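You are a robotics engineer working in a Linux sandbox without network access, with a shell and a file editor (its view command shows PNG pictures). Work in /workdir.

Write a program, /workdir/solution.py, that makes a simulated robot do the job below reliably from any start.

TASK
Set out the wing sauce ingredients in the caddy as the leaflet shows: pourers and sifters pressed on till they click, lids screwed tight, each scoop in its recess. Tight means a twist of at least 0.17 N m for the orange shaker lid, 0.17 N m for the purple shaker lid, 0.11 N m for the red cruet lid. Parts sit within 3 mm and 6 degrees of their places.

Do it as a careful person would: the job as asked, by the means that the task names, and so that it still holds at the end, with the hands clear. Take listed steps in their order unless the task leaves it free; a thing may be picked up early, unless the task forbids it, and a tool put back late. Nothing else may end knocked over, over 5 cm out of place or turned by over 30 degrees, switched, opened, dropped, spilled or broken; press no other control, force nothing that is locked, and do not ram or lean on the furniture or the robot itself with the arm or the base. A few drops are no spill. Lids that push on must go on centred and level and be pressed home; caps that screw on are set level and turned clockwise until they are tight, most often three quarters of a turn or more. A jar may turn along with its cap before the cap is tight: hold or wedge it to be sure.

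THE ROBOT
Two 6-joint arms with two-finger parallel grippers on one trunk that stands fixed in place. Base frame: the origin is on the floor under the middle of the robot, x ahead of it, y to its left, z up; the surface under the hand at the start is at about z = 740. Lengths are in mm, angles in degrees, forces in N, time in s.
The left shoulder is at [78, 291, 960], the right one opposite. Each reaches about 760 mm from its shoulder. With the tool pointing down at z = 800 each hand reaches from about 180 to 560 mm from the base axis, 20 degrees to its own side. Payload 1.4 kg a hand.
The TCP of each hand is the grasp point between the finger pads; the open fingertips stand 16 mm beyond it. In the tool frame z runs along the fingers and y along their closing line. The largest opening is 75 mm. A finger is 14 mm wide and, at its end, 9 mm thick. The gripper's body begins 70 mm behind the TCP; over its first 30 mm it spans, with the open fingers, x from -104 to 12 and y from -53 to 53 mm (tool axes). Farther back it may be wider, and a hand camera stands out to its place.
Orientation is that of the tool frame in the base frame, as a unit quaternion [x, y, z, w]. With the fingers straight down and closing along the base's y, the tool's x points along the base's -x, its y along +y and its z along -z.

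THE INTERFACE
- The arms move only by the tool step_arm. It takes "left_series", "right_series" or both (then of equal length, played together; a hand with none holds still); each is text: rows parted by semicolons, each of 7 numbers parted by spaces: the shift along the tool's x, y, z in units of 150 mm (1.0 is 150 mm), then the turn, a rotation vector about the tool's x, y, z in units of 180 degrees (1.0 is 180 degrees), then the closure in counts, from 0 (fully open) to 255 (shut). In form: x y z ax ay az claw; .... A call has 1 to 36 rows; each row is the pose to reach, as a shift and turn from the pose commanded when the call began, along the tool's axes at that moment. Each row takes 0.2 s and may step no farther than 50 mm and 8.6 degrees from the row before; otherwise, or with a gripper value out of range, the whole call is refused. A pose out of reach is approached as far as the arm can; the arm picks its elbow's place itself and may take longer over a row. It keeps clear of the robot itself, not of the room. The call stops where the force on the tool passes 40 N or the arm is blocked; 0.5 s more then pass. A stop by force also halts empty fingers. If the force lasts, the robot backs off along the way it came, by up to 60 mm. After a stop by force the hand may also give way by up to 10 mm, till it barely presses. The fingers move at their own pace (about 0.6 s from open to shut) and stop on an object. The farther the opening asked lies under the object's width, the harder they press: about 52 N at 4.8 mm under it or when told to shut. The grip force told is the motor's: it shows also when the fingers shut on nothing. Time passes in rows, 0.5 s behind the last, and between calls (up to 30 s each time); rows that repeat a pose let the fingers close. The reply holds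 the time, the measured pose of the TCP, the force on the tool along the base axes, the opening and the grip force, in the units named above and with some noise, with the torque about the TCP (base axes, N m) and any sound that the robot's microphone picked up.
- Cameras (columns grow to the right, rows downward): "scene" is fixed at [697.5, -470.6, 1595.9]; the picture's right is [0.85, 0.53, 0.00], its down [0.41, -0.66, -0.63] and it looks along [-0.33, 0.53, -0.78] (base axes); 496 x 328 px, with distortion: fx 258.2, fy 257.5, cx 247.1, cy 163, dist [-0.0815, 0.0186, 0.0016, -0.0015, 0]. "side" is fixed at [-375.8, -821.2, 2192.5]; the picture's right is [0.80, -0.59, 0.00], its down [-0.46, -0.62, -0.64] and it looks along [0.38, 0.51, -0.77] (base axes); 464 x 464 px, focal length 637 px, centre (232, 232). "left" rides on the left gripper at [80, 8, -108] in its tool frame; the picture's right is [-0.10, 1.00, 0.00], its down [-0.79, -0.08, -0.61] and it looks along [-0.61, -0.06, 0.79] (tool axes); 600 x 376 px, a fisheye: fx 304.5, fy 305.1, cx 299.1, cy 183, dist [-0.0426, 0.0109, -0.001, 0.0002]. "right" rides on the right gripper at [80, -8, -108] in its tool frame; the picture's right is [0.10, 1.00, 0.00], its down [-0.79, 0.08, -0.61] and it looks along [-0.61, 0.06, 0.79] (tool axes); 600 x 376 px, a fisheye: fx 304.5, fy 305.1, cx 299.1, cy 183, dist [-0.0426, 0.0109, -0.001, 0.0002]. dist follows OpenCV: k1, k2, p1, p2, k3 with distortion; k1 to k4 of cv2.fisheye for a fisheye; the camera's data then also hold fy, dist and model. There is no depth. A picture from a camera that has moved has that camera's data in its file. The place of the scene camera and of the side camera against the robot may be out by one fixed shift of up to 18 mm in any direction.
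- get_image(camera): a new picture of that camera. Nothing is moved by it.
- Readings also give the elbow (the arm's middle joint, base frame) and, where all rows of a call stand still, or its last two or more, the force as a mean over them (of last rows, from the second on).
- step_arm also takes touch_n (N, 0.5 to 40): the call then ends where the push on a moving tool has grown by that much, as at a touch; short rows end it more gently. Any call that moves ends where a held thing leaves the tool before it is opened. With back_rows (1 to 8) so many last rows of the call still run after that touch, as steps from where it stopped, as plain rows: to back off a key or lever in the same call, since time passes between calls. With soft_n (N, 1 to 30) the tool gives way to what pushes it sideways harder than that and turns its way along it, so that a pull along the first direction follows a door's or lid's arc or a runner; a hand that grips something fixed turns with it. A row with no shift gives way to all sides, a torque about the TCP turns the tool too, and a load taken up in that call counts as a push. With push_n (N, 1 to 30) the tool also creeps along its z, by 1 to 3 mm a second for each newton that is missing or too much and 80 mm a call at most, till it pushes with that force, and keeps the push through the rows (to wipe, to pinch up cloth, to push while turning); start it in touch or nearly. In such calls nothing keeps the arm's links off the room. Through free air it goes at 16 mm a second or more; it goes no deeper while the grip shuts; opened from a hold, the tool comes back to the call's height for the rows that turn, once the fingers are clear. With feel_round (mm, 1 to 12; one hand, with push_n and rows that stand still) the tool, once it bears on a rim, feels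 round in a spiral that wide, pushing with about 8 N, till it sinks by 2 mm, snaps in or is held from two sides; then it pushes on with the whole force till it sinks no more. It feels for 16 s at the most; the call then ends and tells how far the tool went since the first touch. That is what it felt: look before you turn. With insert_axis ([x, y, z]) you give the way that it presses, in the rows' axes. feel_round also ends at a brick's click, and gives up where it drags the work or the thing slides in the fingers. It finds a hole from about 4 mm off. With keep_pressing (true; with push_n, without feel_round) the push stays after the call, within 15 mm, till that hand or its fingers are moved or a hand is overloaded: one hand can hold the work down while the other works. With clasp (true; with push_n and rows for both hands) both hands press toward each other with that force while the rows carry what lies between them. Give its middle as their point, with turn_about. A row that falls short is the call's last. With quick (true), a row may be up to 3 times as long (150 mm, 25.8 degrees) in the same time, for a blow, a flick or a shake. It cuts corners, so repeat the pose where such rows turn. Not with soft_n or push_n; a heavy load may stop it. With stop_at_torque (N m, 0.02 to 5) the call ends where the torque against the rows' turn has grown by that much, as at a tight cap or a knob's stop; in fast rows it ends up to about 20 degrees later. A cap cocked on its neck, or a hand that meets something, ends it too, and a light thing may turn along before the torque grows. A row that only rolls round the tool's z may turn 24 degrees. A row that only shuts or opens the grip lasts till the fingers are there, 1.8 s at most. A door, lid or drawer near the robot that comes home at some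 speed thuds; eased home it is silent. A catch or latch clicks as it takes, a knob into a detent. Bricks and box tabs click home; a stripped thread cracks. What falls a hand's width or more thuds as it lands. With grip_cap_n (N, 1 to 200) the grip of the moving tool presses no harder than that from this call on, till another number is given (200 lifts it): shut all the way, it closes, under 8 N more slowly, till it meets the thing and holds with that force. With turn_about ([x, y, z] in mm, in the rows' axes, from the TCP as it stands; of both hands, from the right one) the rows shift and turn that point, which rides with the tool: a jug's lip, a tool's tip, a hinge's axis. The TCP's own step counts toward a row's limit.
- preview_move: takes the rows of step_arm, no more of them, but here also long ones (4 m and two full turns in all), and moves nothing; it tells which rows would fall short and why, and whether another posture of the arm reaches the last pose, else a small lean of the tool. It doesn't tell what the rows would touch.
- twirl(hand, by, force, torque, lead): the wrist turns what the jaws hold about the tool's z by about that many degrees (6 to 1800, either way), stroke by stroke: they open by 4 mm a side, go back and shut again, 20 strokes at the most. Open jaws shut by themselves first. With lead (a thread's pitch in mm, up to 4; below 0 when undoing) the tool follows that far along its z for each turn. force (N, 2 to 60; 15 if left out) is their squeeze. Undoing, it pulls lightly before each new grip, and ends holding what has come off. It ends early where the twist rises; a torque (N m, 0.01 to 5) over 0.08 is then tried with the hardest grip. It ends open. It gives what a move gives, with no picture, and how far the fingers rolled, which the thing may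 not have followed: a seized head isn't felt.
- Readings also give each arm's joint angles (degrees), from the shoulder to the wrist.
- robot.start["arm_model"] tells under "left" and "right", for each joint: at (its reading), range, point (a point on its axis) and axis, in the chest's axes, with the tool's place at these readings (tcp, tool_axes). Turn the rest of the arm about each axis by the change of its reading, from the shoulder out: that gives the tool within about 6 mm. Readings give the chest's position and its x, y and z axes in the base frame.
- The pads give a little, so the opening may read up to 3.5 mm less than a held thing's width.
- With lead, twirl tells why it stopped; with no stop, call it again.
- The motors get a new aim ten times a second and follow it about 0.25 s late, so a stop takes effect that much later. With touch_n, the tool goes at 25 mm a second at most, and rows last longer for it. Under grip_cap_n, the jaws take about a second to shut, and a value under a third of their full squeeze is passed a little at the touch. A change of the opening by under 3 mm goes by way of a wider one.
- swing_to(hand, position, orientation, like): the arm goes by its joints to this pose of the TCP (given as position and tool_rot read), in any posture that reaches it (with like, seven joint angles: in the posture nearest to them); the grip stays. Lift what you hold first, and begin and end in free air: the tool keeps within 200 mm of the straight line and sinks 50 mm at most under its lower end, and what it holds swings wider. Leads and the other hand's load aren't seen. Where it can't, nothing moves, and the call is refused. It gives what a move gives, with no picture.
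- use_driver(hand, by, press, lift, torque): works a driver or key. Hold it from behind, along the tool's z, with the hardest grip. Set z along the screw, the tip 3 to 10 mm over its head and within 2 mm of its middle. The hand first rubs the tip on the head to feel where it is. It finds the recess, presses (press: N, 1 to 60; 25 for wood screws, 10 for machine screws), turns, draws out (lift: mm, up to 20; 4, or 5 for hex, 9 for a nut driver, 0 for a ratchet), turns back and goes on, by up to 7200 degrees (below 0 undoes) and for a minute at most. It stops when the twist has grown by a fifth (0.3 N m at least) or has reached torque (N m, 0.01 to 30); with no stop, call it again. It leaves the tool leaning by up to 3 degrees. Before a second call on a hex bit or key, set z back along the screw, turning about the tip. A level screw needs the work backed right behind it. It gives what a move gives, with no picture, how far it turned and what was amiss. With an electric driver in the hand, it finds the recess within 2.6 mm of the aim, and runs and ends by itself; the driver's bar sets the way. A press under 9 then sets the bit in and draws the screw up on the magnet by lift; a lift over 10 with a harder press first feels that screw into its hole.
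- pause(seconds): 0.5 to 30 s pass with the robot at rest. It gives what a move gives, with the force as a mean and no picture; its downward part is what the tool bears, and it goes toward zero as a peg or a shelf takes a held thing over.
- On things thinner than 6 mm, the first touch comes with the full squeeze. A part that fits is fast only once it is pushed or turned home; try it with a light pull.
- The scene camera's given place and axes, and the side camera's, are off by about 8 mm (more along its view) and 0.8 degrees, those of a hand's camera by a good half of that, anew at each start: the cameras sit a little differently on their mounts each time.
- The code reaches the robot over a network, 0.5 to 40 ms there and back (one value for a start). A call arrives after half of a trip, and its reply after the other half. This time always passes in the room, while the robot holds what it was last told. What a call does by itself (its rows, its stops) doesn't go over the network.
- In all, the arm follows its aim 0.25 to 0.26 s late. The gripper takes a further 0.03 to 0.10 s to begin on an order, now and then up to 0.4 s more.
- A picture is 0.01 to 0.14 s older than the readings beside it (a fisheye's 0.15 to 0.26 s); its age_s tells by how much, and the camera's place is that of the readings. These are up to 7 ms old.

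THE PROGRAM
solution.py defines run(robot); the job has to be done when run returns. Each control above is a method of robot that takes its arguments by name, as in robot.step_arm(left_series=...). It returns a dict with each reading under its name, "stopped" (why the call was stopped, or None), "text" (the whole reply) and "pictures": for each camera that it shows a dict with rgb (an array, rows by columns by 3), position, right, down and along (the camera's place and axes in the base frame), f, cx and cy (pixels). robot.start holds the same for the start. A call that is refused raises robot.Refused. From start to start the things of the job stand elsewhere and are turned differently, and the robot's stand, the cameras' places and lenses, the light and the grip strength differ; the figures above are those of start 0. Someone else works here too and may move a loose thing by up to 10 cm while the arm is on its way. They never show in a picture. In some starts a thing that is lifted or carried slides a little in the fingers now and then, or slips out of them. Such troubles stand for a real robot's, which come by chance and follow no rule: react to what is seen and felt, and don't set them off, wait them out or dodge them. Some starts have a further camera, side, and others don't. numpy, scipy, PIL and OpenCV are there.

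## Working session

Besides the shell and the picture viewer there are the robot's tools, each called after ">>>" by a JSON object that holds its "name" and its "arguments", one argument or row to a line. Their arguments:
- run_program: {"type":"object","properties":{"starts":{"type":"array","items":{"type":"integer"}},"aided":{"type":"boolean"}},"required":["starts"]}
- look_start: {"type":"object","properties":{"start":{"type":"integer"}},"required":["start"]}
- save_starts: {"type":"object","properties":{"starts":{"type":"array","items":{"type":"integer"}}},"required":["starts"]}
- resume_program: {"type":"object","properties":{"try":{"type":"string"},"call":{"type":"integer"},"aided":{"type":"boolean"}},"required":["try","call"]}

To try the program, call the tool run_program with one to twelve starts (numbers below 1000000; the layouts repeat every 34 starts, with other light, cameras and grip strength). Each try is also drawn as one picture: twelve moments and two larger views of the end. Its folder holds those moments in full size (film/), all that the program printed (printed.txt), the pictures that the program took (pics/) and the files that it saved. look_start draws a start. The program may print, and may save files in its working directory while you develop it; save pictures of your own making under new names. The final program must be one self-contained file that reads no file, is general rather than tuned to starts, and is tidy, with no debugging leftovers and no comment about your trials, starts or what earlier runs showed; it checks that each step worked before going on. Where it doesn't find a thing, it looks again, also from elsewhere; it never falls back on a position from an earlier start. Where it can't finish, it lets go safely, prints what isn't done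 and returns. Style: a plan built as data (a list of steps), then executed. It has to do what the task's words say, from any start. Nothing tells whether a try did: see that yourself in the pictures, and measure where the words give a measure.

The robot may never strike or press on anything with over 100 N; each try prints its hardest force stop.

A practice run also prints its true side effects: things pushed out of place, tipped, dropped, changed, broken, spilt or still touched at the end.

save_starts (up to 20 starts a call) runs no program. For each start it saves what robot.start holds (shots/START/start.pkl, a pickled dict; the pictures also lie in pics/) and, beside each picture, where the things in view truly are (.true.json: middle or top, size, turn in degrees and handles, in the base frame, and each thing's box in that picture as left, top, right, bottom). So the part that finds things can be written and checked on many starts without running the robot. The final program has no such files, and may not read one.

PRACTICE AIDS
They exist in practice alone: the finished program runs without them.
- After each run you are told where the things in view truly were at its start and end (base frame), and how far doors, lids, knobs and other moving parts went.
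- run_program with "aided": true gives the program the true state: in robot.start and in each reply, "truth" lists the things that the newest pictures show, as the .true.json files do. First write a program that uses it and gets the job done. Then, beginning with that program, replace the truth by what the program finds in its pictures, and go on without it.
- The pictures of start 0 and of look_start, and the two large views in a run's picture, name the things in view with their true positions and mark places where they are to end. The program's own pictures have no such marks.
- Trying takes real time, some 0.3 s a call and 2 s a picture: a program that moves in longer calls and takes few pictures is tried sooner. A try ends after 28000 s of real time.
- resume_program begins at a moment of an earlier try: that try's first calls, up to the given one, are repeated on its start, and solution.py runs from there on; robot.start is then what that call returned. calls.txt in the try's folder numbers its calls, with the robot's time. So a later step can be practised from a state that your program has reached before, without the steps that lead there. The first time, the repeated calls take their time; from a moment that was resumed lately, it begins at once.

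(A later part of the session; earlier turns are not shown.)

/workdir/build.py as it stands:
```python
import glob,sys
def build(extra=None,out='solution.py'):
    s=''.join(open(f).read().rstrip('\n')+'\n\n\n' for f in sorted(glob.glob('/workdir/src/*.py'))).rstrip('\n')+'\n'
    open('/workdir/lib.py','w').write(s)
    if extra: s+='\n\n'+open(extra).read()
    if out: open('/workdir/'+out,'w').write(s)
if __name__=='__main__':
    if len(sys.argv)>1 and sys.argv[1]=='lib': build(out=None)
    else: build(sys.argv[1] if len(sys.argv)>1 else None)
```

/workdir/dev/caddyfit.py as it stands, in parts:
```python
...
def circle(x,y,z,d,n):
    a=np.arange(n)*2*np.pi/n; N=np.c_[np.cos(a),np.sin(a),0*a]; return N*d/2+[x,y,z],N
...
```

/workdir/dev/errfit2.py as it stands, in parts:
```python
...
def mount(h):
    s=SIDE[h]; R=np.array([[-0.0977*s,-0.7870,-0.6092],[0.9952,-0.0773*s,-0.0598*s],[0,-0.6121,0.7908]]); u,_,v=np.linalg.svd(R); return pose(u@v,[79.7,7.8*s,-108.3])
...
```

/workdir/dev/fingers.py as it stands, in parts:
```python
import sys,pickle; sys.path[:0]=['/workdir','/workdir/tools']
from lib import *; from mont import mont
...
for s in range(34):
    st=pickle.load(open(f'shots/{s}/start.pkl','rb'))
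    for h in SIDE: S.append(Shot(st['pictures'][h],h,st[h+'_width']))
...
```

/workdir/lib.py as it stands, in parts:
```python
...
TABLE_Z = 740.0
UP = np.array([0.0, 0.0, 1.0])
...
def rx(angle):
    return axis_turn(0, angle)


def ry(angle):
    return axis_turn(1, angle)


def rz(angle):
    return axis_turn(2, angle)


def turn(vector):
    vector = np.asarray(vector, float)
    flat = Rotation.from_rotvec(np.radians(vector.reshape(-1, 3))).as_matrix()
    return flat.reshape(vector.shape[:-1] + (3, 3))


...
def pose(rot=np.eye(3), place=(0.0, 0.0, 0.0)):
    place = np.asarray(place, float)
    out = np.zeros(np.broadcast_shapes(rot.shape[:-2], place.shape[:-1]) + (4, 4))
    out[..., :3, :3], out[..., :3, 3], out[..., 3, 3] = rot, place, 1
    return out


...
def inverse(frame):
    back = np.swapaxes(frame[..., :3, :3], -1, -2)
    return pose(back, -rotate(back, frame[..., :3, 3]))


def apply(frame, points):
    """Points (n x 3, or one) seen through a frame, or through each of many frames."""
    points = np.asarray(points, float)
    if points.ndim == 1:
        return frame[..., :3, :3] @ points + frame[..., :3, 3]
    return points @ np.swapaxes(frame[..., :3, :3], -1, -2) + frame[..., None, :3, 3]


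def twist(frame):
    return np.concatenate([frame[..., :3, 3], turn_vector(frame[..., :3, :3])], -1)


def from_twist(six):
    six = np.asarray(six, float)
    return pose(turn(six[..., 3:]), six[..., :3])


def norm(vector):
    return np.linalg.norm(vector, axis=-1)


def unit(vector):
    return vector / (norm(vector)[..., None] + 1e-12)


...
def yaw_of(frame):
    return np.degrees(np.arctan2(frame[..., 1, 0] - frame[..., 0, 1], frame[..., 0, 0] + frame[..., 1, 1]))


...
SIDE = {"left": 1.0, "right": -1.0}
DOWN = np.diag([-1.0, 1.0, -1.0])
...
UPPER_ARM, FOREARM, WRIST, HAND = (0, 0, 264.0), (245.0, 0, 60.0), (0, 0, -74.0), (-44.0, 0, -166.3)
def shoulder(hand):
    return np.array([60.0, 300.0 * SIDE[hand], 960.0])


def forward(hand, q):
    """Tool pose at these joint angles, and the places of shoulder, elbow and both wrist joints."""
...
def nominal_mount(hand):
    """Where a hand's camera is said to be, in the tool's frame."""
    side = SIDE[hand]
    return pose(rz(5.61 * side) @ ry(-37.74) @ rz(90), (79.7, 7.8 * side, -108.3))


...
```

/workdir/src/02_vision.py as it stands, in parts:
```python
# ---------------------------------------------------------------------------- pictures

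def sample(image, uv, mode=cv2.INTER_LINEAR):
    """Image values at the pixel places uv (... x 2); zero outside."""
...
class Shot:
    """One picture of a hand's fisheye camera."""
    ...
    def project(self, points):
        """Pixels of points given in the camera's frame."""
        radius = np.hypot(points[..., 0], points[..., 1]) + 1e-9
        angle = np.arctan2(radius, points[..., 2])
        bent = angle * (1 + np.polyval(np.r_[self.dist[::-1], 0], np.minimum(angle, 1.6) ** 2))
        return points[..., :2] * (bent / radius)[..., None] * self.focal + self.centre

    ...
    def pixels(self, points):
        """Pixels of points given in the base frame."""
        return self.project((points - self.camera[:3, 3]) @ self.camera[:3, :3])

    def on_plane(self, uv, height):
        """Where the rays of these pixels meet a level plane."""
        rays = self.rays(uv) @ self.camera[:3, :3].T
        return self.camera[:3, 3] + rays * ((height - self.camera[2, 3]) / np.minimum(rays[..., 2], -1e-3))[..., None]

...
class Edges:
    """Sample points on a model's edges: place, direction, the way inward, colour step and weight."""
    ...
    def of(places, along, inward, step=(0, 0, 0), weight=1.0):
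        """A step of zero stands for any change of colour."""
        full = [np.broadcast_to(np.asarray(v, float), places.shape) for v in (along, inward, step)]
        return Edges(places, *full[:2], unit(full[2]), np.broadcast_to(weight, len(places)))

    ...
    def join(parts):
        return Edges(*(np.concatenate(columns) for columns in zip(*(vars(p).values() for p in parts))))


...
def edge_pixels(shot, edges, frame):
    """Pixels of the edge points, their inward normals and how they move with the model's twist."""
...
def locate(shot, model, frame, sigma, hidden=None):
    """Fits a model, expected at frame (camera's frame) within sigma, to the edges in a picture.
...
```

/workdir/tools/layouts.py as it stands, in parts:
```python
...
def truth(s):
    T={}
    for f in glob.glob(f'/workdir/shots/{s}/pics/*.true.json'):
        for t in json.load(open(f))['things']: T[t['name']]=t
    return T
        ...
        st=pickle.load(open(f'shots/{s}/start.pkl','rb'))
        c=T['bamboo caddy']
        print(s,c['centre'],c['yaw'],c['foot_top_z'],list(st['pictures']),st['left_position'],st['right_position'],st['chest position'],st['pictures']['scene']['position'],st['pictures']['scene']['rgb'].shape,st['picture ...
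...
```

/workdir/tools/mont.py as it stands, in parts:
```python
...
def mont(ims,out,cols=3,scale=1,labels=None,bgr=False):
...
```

View /workdir/view/a.png

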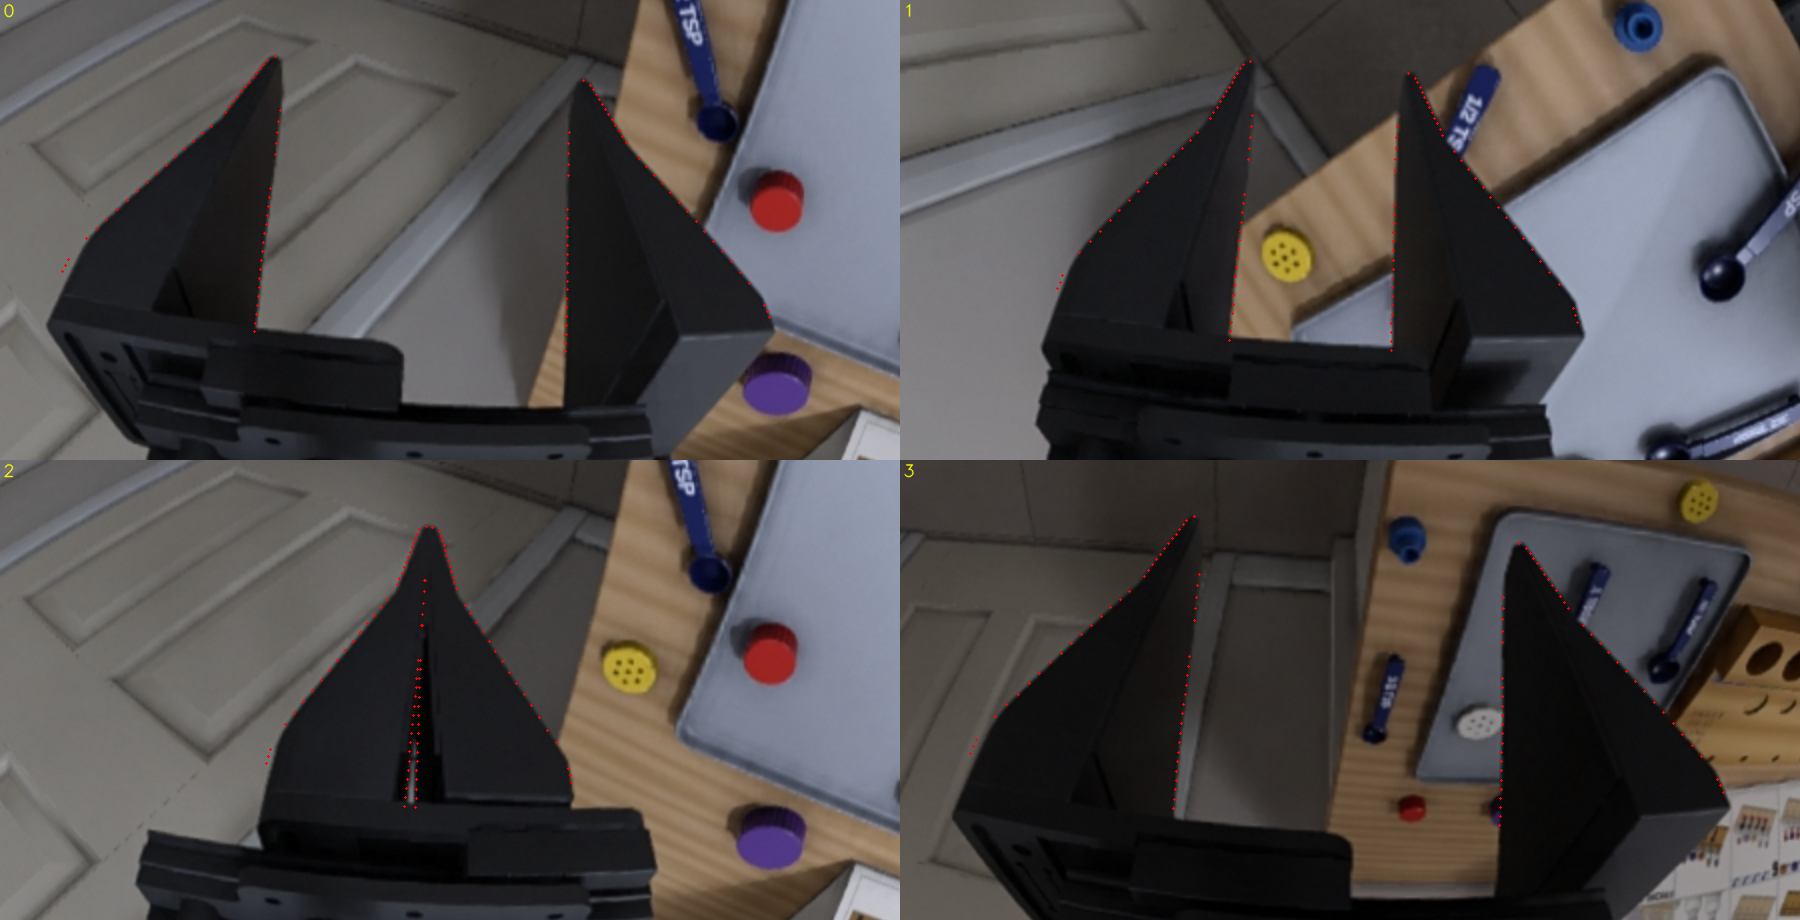

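```bash
cd /workdir; cat > src/01_shapes.py <<'E'
# ---------------------------------------------------------------------------- shapes


@dataclass(frozen=True)
class Block:
    """An upright prism with rounded corners; its foot is narrower all round by taper."""
    width: float
    depth: float
    corner: float
    low: float
    high: float
    x: float = 0.0
    y: float = 0.0
    taper: float = 0.0

    def distance(self, points):
        """Signed distance of points from the block."""
        height = points[..., 2]
        over_x = np.abs(points[..., 0] - self.x) - self.width / 2 + self.corner
        over_y = np.abs(points[..., 1] - self.y) - self.depth / 2 + self.corner
        side = np.hypot(np.maximum(over_x, 0), np.maximum(over_y, 0)) - self.corner
        side += np.minimum(np.maximum(over_x, over_y), 0)
        if self.taper:
            side += self.taper * np.clip((self.high - height) / (self.high - self.low), 0, 1)
        level = np.maximum(self.low - height, height - self.high)
        return np.hypot(np.maximum(side, 0), np.maximum(level, 0)) + np.minimum(np.maximum(side, level), 0)

    def outline(self, count):
        """Points spread evenly round the top face, and their outward normals."""
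        a, b = self.width / 2 - self.corner, self.depth / 2 - self.corner
        arc = np.pi / 2 * self.corner + 1e-6
        marks = np.cumsum([0, 2 * b, arc, 2 * a, arc, 2 * b, arc, 2 * a, arc]) + 1e-9 * np.arange(9)
        way = (np.arange(count) + 0.5) / count * marks[-1]
        angle = np.interp(way, marks, np.pi / 2 * np.array([0, 0, 1, 1, 2, 2, 3, 3, 4]))
        normal = np.stack([np.cos(angle), np.sin(angle), 0 * angle], -1)
        core = np.stack([np.interp(way, marks, a * np.array([1, 1, 1, -1, -1, -1, -1, 1, 1])) + self.x,
                         np.interp(way, marks, b * np.array([-1, 1, 1, 1, 1, -1, -1, -1, -1])) + self.y,
                         np.full(count, self.high)], -1)
        return core + self.corner * normal, normal

    def rim(self, count, step=(0, 0, 0), weight=1.0):
        places, normal = self.outline(count)
        return Edges.of(places, np.cross(UP, normal), -normal, step, weight)

    def foot(self, count, eye, step=(0, 0, 0), weight=1.0):
        """The part of the lower edge that faces the eye."""
        places, normal = self.outline(count)
        places = places - self.taper * normal - (self.high - self.low) * UP
        return Edges.of(places, np.cross(UP, normal), -normal, step, weight)[self.facing(count, eye) > 0]

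    def facing(self, count, eye):
        places, normal = self.outline(count)
        return ((eye - places) * (normal - UP * self.taper / (self.high - self.low))).sum(1)

    def limbs(self, count, eye, step=(0, 0, 0), weight=1.0):
        """The upright edges of the silhouette."""
        places, normal = self.outline(120)
        facing = self.facing(120, eye) > 0
        turning = np.flatnonzero(facing != np.roll(facing, 1))
        down = -self.taper * normal[turning] - (self.high - self.low) * UP
        part = np.linspace(0.12, 0.88, count)[:, None, None]
        return Edges.of((places[turning] + part * down).reshape(-1, 3), np.tile(unit(down), (count, 1)),
                        np.tile(-normal[turning], (count, 1)), step, weight)

    def crosses(self, eye, points, margin=0.0, beyond=False):
        """Whether the block lies between the eye and each point (or on the ray behind it)."""
        way = points - eye
        rise = np.where(np.abs(way[:, 2]) < 1e-6, 1e-6, way[:, 2])
        ends = (np.array([[self.low - margin], [self.high + margin]]) - eye[2]) / rise
        near, far = np.clip(np.sort(ends, 0), *((1, 3) if beyond else (0, 1)))
        part = near + np.linspace(0.02, 0.98, 10)[:, None] * (far - near)
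        return (far > near) & (self.distance(eye + part[..., None] * way).min(0) < margin)


def disc(diameter, low, high, **more):
    return Block(diameter, diameter, diameter / 2, low, high, **more)


def square(side, corner, low, high, **more):
    return Block(side, side, corner, low, high, **more)


# The caddy's frame: origin under its middle, x along the row of wells, y toward the wells.
DECK_Z, RIM_Z, STEP_Y, WELL_Y, LABEL_Y, BOWL_Y, FOOT_Y = 18.0, 33.8, 40.0, 74.2, 31.3, -1.8, -95.8
COLUMNS = (-125.9, -63.9, -2.9, 63.1, 129.1)
CADDY_BLOCKS = (Block(324, 220, 0, 0, DECK_Z), Block(324, 70, 0, 0, RIM_Z, y=75))
WELLS = tuple(square(side, corner, 0, RIM_Z, x=x, y=WELL_Y) for x, side, corner in
              zip(COLUMNS, (43.6, 48.7, 43.9, 52.7, 46.8), (21.8, 24.35, 7, 7, 7)))
LABELS = tuple(Block(56.6, 13.8, 0, 0, DECK_Z, x=x, y=LABEL_Y) for x in COLUMNS)
LABEL_STEPS = ((-1, -0.3, 0.5), (-1, -0.2, 0), (-0.5, -1, -0.5), (-1, -0.9, 0.3), (-0.5, -1, -0.5))
RECESSES = tuple(disc(size, 0, DECK_Z, x=x, y=y) for x, bowl in zip(COLUMNS[1:], (33.4, 24.5, 29.2, 40.8))
                 for size, y in ((bowl, BOWL_Y), (12.0, FOOT_Y)))
DARKER = (-1, -1, -0.6)


def caddy_edges(eye):
    parts = [label.rim(28, step) for label, step in zip(LABELS, LABEL_STEPS)]
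    parts += [well.rim(28, DARKER) for well in WELLS]
    parts += [recess.rim(18 if recess.width > 20 else 10, DARKER) for recess in RECESSES]
    deck = CADDY_BLOCKS[0].rim(90, weight=0.5)
    parts += [deck[deck.places[:, 1] < STEP_Y], CADDY_BLOCKS[1].rim(70, weight=0.5)]
    edges = Edges.join(parts)
    return edges[(edges.places[:, 2] > DECK_Z) | ~CADDY_BLOCKS[1].crosses(eye, edges.places, 0.7)]


# A finger's outline in the tool's frame, y counted outward from its pad.
FINGER_FRONT = np.array([[6.5, 2.3, 15.45], [7.05, 6.45, -10.7], [7.5, 23.15, -52.45]])
FINGER_BACK = np.array([[-7.0, 0, 15.5], [-17.7, 0, 3.3], [-52.9, 1.7, -40.0]])
FINGER_ROOT = np.array([[9, 0, -62], [9, 25, -62], [-70, 0, -62], [-70, 25, -62], [-20, 23, -48]])


def on_finger(points, side, opening):
    return (points + [0, opening / 2, 0]) * [1, side, 1]


def finger_edges(opening):
    parts = []
    for side in (-1, 1):
        front, back = on_finger(FINGER_FRONT, side, opening), on_finger(FINGER_BACK, side, opening)
        for line, count, inward in ((front[:2], 12, -side), (front[1:], 14, -side), (back[:2], 5, side),
                                    (back[1:], 17, side)):
            places = line[0] + np.linspace(0.1, 0.8 if inward == side else 0.9, count)[:, None] * (line[1] - line[0])
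            parts.append(Edges.of(places, unit(line[1] - line[0]), (0, inward, 0), (-1, -1, -1)))
        tip = on_finger(np.array([[7.0, 0.7, 15.7]]), side, opening)
        parts.append(Edges.of(tip, (0, 1, 0), (0, 0, -1), (-1, -1, -1), 4.0))
    return Edges.join(parts)


def gripper_hulls(opening):
    """Corner points of the convex pieces of the gripper that its camera sees."""
    front, back = FINGER_FRONT, FINGER_BACK
    pieces = [np.vstack([front[:2], back[:2], [[7, 0, 16], [7, 0, -11], [-29, 0, -11]]]),
              np.vstack([front[1:], back[2:], FINGER_ROOT, [[7, 0, -11], [-29, 0, -11]]])]
    hulls = [on_finger(piece, side, opening) for piece in pieces for side in (-1, 1)]
    bar = np.array([[x, y, z] for x in (9, -20) for y in (-40, 25) for z in (-60, -70)])
    body = np.array([[x, y, z] for x in (15, -104) for y in (-56, 56) for z in (-68, -120)])
    return hulls + [on_finger(bar, -1, opening), body]

E
cat > src/03_calibration.py <<'E'
# ---------------------------------------------------------------------------- calibration

# How the true arm may differ from its readings: (count, deviation) of each kind of error.
ARM_ERRORS = {"base_shift": (3, 5.0), "base_lean": (2, 0.8), "zero": (6, 2.0), "sag": (3, 0.8), "slack": (6, 0.12),
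              "length": (3, 0.7), "lens_shift": (3, 4.0), "lens_turn": (3, 0.35), "drift": (6, 0.07)}
ERROR_SIGMA = np.concatenate([[sigma] * count for count, sigma in ARM_ERRORS.values()])
ERROR_SPLITS = np.cumsum([count for count, _ in ARM_ERRORS.values()])[:-1]


def true_camera(hand, q, play, errors):
    """Where a hand's camera truly is at these joint readings; play is the side each gear lies on."""
    e, side = dict(zip(ARM_ERRORS, np.split(errors, ERROR_SPLITS, -1))), SIDE[hand]
    tool, chain = forward(hand, q)
    out = (np.vstack([chain[:3], apply(tool, (-44, 0, -110))]) - chain[0]) @ rz(-side * q[0])[:, 0]
    levers = np.array([(out[3] + 0.9 * out[2] + 1.2 * out[1]) / 1000, (out[3] + 0.9 * out[2] - 1.9 * out[1]) / 500,
                       (out[3] - out[2]) / 100])
    q = q + e["zero"] + e["slack"] * play + e["drift"]
    q[..., 1:4] += e["sag"] * levers
    rot = rx(e["base_lean"][..., 0]) @ ry(e["base_lean"][..., 1]) @ rz(-side * q[..., 0])
    place = shoulder(hand) + e["base_shift"] + rot @ [20.0, 0, 0]
    for k, (angle, link) in enumerate(((q[..., 1], UPPER_ARM), (q[..., 2] - 90, FOREARM), (q[..., 3] - 90, WRIST))):
        rot = rot @ ry(angle)
        place = place + rot @ link + e["length"][..., k:k + 1] * (rot @ unit(np.array(link)))
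    rot = rot @ rx(side * (q[..., 4] - 90)) @ rz(side * q[..., 5])
    return pose(rot @ DOWN, place + rot @ HAND) @ nominal_mount(hand) @ pose(turn(e["lens_turn"]), e["lens_shift"])


class Calibration:
    """A Kalman filter over both arms' errors and the caddy's place, fed by pictures of the caddy."""

    def __init__(self):
        size = len(ERROR_SIGMA)
        self.part = {hand: slice(k * size, (k + 1) * size) for k, hand in enumerate(SIDE)}
        self.sigma = np.r_[ERROR_SIGMA, ERROR_SIGMA, 300.0, 300.0, 90.0]
        self.state, self.covariance = np.zeros(len(self.sigma)), np.diag(self.sigma ** 2)
        self.mount = {hand: nominal_mount(hand) for hand in SIDE}
        self.last = {}

    @staticmethod
    def _caddy(state):
        return pose(rz(state[..., -1]), np.stack([state[..., -3], state[..., -2], TABLE_Z + 0 * state[..., -1]], -1))

    @property
    def caddy(self):
        return self._caddy(self.state)

    def camera(self, hand, q, play):
        return true_camera(hand, q, play, self.state[self.part[hand]])

    def tool(self, hand, q, play):
        return self.camera(hand, q, play) @ inverse(self.mount[hand])

    def travel(self, hand, q):
        """The small errors that no model explains fade and come anew as the arm moves."""
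        moved = np.abs(q - self.last.get(hand, q))
        keep = np.exp(-moved / 8 - norm(moved) / 40)
        drift = np.arange(self.part[hand].stop - 6, self.part[hand].stop)
        self.state[drift] *= keep
        self.covariance[drift] *= keep[:, None]
        self.covariance[:, drift] *= keep
        self.covariance[drift, drift] += (1 - keep ** 2) * self.sigma[drift] ** 2 + 0.01 ** 2
        self.last[hand] = q

    def loosen(self, shift_by, turn_by):
        """The caddy may have moved by about this much."""
        self.covariance[-3:, -3:] += np.diag(np.square([shift_by, shift_by, turn_by]))

    def _view(self, shot, around):
        """The caddy in the camera's frame at a state, and how its twist goes with the state."""
        states = around + np.vstack([np.zeros(len(around)), 1e-3 * np.eye(len(around))])
        views = inverse(true_camera(shot.hand, shot.joints, shot.play, states[:, self.part[shot.hand]]))
        views = views @ self._caddy(states)
        return views[0], twist(inverse(views[0]) @ views[1:]).T / 1e-3

    def expect(self, shot):
        self.travel(shot.hand, shot.joints)
        view, slope = self._view(shot, self.state)
        return view, slope @ self.covariance @ slope.T

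    def update(self, shot, fit, around=None):
        self.travel(shot.hand, shot.joints)
        around = self.state if around is None else around
        view, slope = self._view(shot, around)
        miss = twist(inverse(view) @ fit.frame) - slope @ (self.state - around)
        noise = 2 * np.linalg.inv(fit.information + 1e-4 * np.eye(6))
        gain = self.covariance @ slope.T @ np.linalg.inv(slope @ self.covariance @ slope.T + noise)
        self.state = self.state + gain @ miss
        self.covariance = self.covariance - gain @ slope @ self.covariance
        self.covariance = (self.covariance + self.covariance.T) / 2

    def start_over(self, sightings):
        """Solves anew from (shot, fit) pairs, however far the arms are out."""
        caddy = sightings[0][0].camera @ sightings[0][1].frame
        around = np.r_[np.zeros(len(self.sigma) - 3), caddy[:2, 3], yaw_of(caddy)]
        for _ in range(3):
            self.state = np.r_[np.zeros(len(around) - 3), around[-3:]]
            self.covariance, self.last = np.diag(self.sigma ** 2), {}
            for shot, fit in sightings:
                self.update(shot, fit, around)
            around = self.state


def cover_gripper(shot, mount, margin=2.5):
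    """Marks the pixels that the hand's own gripper covers."""
    shot.clear = shot.lit.astype(np.uint8)
    part = np.linspace(0, 1, 5)[:, None, None, None]
    for hull in gripper_hulls(shot.opening):
        points = (hull[:, None] + part * (hull[None] - hull[:, None])).reshape(-1, 3)
        corners = cv2.convexHull(np.round(8 * shot.project(apply(inverse(mount), points))).astype(np.int32))
        cv2.fillConvexPoly(shot.clear, corners, 0, shift=3)
        cv2.polylines(shot.clear, [corners], True, 0, int(2 * margin), shift=3)


def find_mount(shots):
    """The camera's true place on the gripper, from the fingers' outlines in some of its pictures."""
    nominal, total, moment = nominal_mount(shots[0].hand), np.zeros((6, 6)), np.zeros(6)
    sigma = np.array([5, 4, 5, 0.3, 0.3, 0.3])
    fits = [locate(shot, lambda eye: finger_edges(shot.opening), inverse(nominal), sigma) for shot in shots]
    best = max(fit.support for fit in fits)
    for fit in fits:
        if fit.support > best - 0.12:
            total += fit.information
            moment += fit.information @ twist(nominal @ fit.frame)
    return inverse(from_twist(np.linalg.solve(total + 1e-6 * np.eye(6), moment))) @ nominal


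LABEL_HUES = {0: (195, 232, 0.3), 1: (85, 170, 0.2), 3: (245, 310, 0.25), 4: (335, 371, 0.45)}


def label_spots(shot):
    """Pixels of the coloured patches that could be the caddy's labels, by column."""
    soft = cv2.GaussianBlur(shot.rgb, (0, 0), 1.2)
    hue, saturation, value = cv2.split(cv2.cvtColor(soft / 255, cv2.COLOR_RGB2HSV))
    spots = []
    for column, (low, high, least) in LABEL_HUES.items():
        patch = ((hue - low) % 360 < high - low) & (saturation > least) & (value > 0.1) & (shot.clear > 0)
        patch = cv2.morphologyEx(patch.astype(np.uint8), cv2.MORPH_CLOSE, np.ones((7, 7), np.uint8))
        for contour in cv2.findContours(patch, cv2.RETR_EXTERNAL, cv2.CHAIN_APPROX_NONE)[0]:
            if len(contour) < 20:
                continue
            flat = shot.on_plane(contour[:, 0], TABLE_Z + DECK_Z)[:, :2].astype(np.float32)
            middle, size, _ = cv2.minAreaRect(flat)
            if 38 < max(size) < 80 and 5 < min(size) < 28:
                spots.append((column, np.r_[middle, TABLE_Z + DECK_Z]))
    return spots


def find_caddy(shot, hidden=None):
    """Looks for the caddy anywhere in a picture, by pairs of its coloured labels."""
    spots, guesses = label_spots(shot), []
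    marks = np.array([[x, LABEL_Y, DECK_Z] for x in COLUMNS])
    for first, start in spots:
        for second, end in spots:
            if first < second and abs(norm(end - start) / (COLUMNS[second] - COLUMNS[first]) - 1) < 0.2:
                rot = rz(np.degrees(np.arctan2(end[1] - start[1], end[0] - start[0])))
                frame = pose(rot, (start + end) / 2 - rot @ (marks[first] + marks[second]) / 2)
                agree = [(column, at) for column, at in spots if norm(apply(frame, marks[column]) - at) < 16]
                guesses.append((len(agree), second - first, frame, agree))
    best = None
    for _, _, frame, agree in sorted(guesses, key=lambda guess: guess[:2], reverse=True)[:3]:
        frame, points = inverse(shot.camera) @ frame, marks[[column for column, _ in agree]]
        seen = shot.pixels(np.array([at for _, at in agree]))
        wide = np.diag(np.array([40, 40, 20, 3, 3, 8.0]) ** -2)
        for _ in range(2):
            uv, _, motion = edge_pixels(shot, Edges.of(points, UP, UP), frame)
            slope = motion.reshape(-1, 6) / 2.5
            covariance = np.linalg.inv(slope.T @ slope + wide)
            frame = frame @ from_twist(covariance @ slope.T @ (seen - uv).ravel() / 2.5)
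        fit = locate(shot, caddy_edges, frame, covariance, hidden)
        fit = locate(shot, caddy_edges, fit.frame, covariance / 6, hidden)
        if best is None or fit.support > best.support:
            best = fit
        if best.support > 0.75:
            break
    return best if best is not None and best.support > 0.55 and best.seen > 0.2 else None

E
mv src/01_shapes.py src/02_shapes.py; mv src/02_vision.py src/01_vision.py; python3 build.py lib
cat > dev/t1.py <<'E'
import sys,pickle,time; sys.path[:0]=['/workdir','/workdir/tools']
from lib import *; from mont import mont; from layouts import truth
np.set_printoptions(precision=2,suppress=True,linewidth=170)
def draw(shot,edges,frame,k=1):
    im=cv2.resize((shot.rgb*(0.6+0.4*shot.clear[...,None])+(1-shot.clear[...,None])*[0,30,0]).clip(0,255).astype(np.uint8),None,fx=k,fy=k)
    if frame is not None:
      for u in shot.project(apply(frame,edges(inverse(frame)[:3,3]).places)): cv2.circle(im,(int((u[0]+.5)*k),int((u[1]+.5)*k)),0 if k<2 else 1,(0,255,0),-1)
    return im
if __name__=='__main__':
  ims=[];lab=[]
  for s in range(34):
    st=pickle.load(open(f'shots/{s}/start.pkl','rb')); c=truth(s)['bamboo caddy']; F=pose(rz(c['yaw']),[*c['centre'][:2],740]); o=''
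    for h in SIDE:
        t=time.time(); S=Shot(st['pictures'][h],h); M=find_mount([S]); cover_gripper(S,M); f=find_caddy(S)
        nl=int(sample(S.clear,S.pixels(apply(F,np.array([[x,LABEL_Y,18] for x in COLUMNS]))),0).sum())
        o+=f' | {nl} '+('none' if f is None else f'{f.support:.2f} {f.seen:.2f} {twist(inverse(F)@S.camera@f.frame).round(0)}')+f' {time.time()-t:.1f}s'
        if (f is None and nl>=3) or (f and f.support<0.7) or s==0: ims.append(draw(S,caddy_edges,f and f.frame)); lab.append(f'{s}{h}')
    print(s,o)
  mont(ims[:9],'view/a.png',3,labels=lab)
E
python3 dev/t1.py
```

```text
0  | 5 0.84 0.87 [17.  2. -2.  0. -2. -1.] 0.5s | 4 0.80 0.85 [-13.  -8.   4.  -1.   3.   0.] 0.5s
1  | 4 none 0.2s | 4 0.79 0.79 [ 10.  -5. -12.  -2.  -2.   2.] 0.5s
2  | 5 none 0.5s | 5 none 0.1s
3  | 4 none 0.1s | 5 none 0.1s
4  | 3 0.86 0.70 [17.  2.  2.  2. -1. -2.] 0.3s | 5 none 0.1s
5  | 5 none 0.1s | 5 none 0.1sTraceback (most recent call last):
  File "/workdir/dev/t1.py", line 14, in <module>
    t=time.time(); S=Shot(st['pictures'][h],h); M=find_mount([S]); cover_gripper(S,M); f=find_caddy(S)
                                                                                         ~~~~~~~~~~^^^
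  File "/workdir/lib.py", line 689, in find_caddy
    seen = shot.pixels(np.array([at for _, at in agree]))
  File "/workdir/lib.py", line 229, in pixels
    return self.project((points - self.camera[:3, 3]) @ self.camera[:3, :3])
                         ~~~~~~~^~~~~~~~~~~~~~~~~~~~
ValueError: operands could not be broadcast together with shapes (0,) (3,) 
```

```bash
cd /workdir && ls -la . src dev tools runs && cat build.py
```

```text
.:
total 92
drwxr-xr-x 10 agent agent  4096 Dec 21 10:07 .
drwxr-xr-x 22 root  root   4096 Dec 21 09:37 ..
-rw-r--r--  1 agent agent   452 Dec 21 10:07 build.py
drwxr-xr-x  3 agent agent  4096 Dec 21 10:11 dev
-rw-r--r--  1 agent agent  1053 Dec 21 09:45 kin.py
-rw-r--r--  1 agent agent 32773 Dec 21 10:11 lib.py
drwxr-xr-x  2 agent agent  4096 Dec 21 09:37 pics
drwxr-xr-x  7 agent agent  4096 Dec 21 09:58 runs
drwxr-xr-x 36 agent agent  4096 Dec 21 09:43 shots
-rw-r--r--  1 agent agent  2257 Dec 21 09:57 solution.py
drwxr-xr-x  2 agent agent  4096 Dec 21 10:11 src
drwxr-xr-x  3 agent agent  4096 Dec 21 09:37 start0
drwxr-xr-x  2 agent agent  4096 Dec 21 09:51 tools
drwxr-xr-x  2 agent agent  4096 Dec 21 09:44 view

dev:
total 96
drwxr-xr-x  3 agent agent  4096 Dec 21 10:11 .
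drwxr-xr-x 10 agent agent  4096 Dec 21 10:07 ..
-rw-r--r--  1 agent agent  7835 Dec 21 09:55 C14.pkl
-rw-r--r--  1 agent agent   278 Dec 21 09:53 F.pkl
drwxr-xr-x  2 agent agent  4096 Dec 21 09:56 __pycache__
-rw-r--r--  1 agent agent  6882 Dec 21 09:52 base.py
-rw-r--r--  1 agent agent  4672 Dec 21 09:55 caddyfit.py
-rw-r--r--  1 agent agent  1983 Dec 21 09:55 errfit.py
-rw-r--r--  1 agent agent  2781 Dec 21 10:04 errfit2.py
-rw-r--r--  1 agent agent  3119 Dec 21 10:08 fingers.py
-rw-r--r--  1 agent agent 30241 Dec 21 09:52 sfm.pkl
-rw-r--r--  1 agent agent  3055 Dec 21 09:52 sfm.py
-rw-r--r--  1 agent agent  1543 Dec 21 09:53 sfm2.py
-rw-r--r--  1 agent agent  1336 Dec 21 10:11 t1.py

runs:
total 28
drwxr-xr-x  7 agent agent 4096 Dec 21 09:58 .
drwxr-xr-x 10 agent agent 4096 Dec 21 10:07 ..
drwxr-xr-x  3 agent agent 4096 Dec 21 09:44 003_start4
drwxr-xr-x  4 agent agent 4096 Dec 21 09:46 004_start0
drwxr-xr-x  4 agent agent 4096 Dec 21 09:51 005_start14
drwxr-xr-x  4 agent agent 4096 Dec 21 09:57 006_start0
drwxr-xr-x  4 agent agent 4096 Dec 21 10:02 007_start0

src:
total 48
drwxr-xr-x  2 agent agent  4096 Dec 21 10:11 .
drwxr-xr-x 10 agent agent  4096 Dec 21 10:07 ..
-rw-r--r--  1 agent agent  6095 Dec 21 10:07 00_geometry.py
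-rw-r--r--  1 agent agent 10093 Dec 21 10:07 01_vision.py
-rw-r--r--  1 agent agent  7218 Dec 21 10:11 02_shapes.py
-rw-r--r--  1 agent agent  9365 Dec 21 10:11 03_calibration.py

tools:
total 24
drwxr-xr-x  2 agent agent 4096 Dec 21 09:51 .
drwxr-xr-x 10 agent agent 4096 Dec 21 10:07 ..
-rw-r--r--  1 agent agent  870 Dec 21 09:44 layouts.py
-rw-r--r--  1 agent agent  687 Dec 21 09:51 mont.py
-rw-r--r--  1 agent agent 1452 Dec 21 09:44 plot.py
-rw-r--r--  1 agent agent  275 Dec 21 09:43 up.py
import glob,sys
def build(extra=None,out='solution.py'):
    s=''.join(open(f).read().rstrip('\n')+'\n\n\n' for f in sorted(glob.glob('/workdir/src/*.py'))).rstrip('\n')+'\n'
    open('/workdir/lib.py','w').write(s)
    if extra: s+='\n\n'+open(extra).read()
    if out: open('/workdir/'+out,'w').write(s)
if __name__=='__main__':
    if len(sys.argv)>1 and sys.argv[1]=='lib': build(out=None)
    else: build(sys.argv[1] if len(sys.argv)>1 else None)
```

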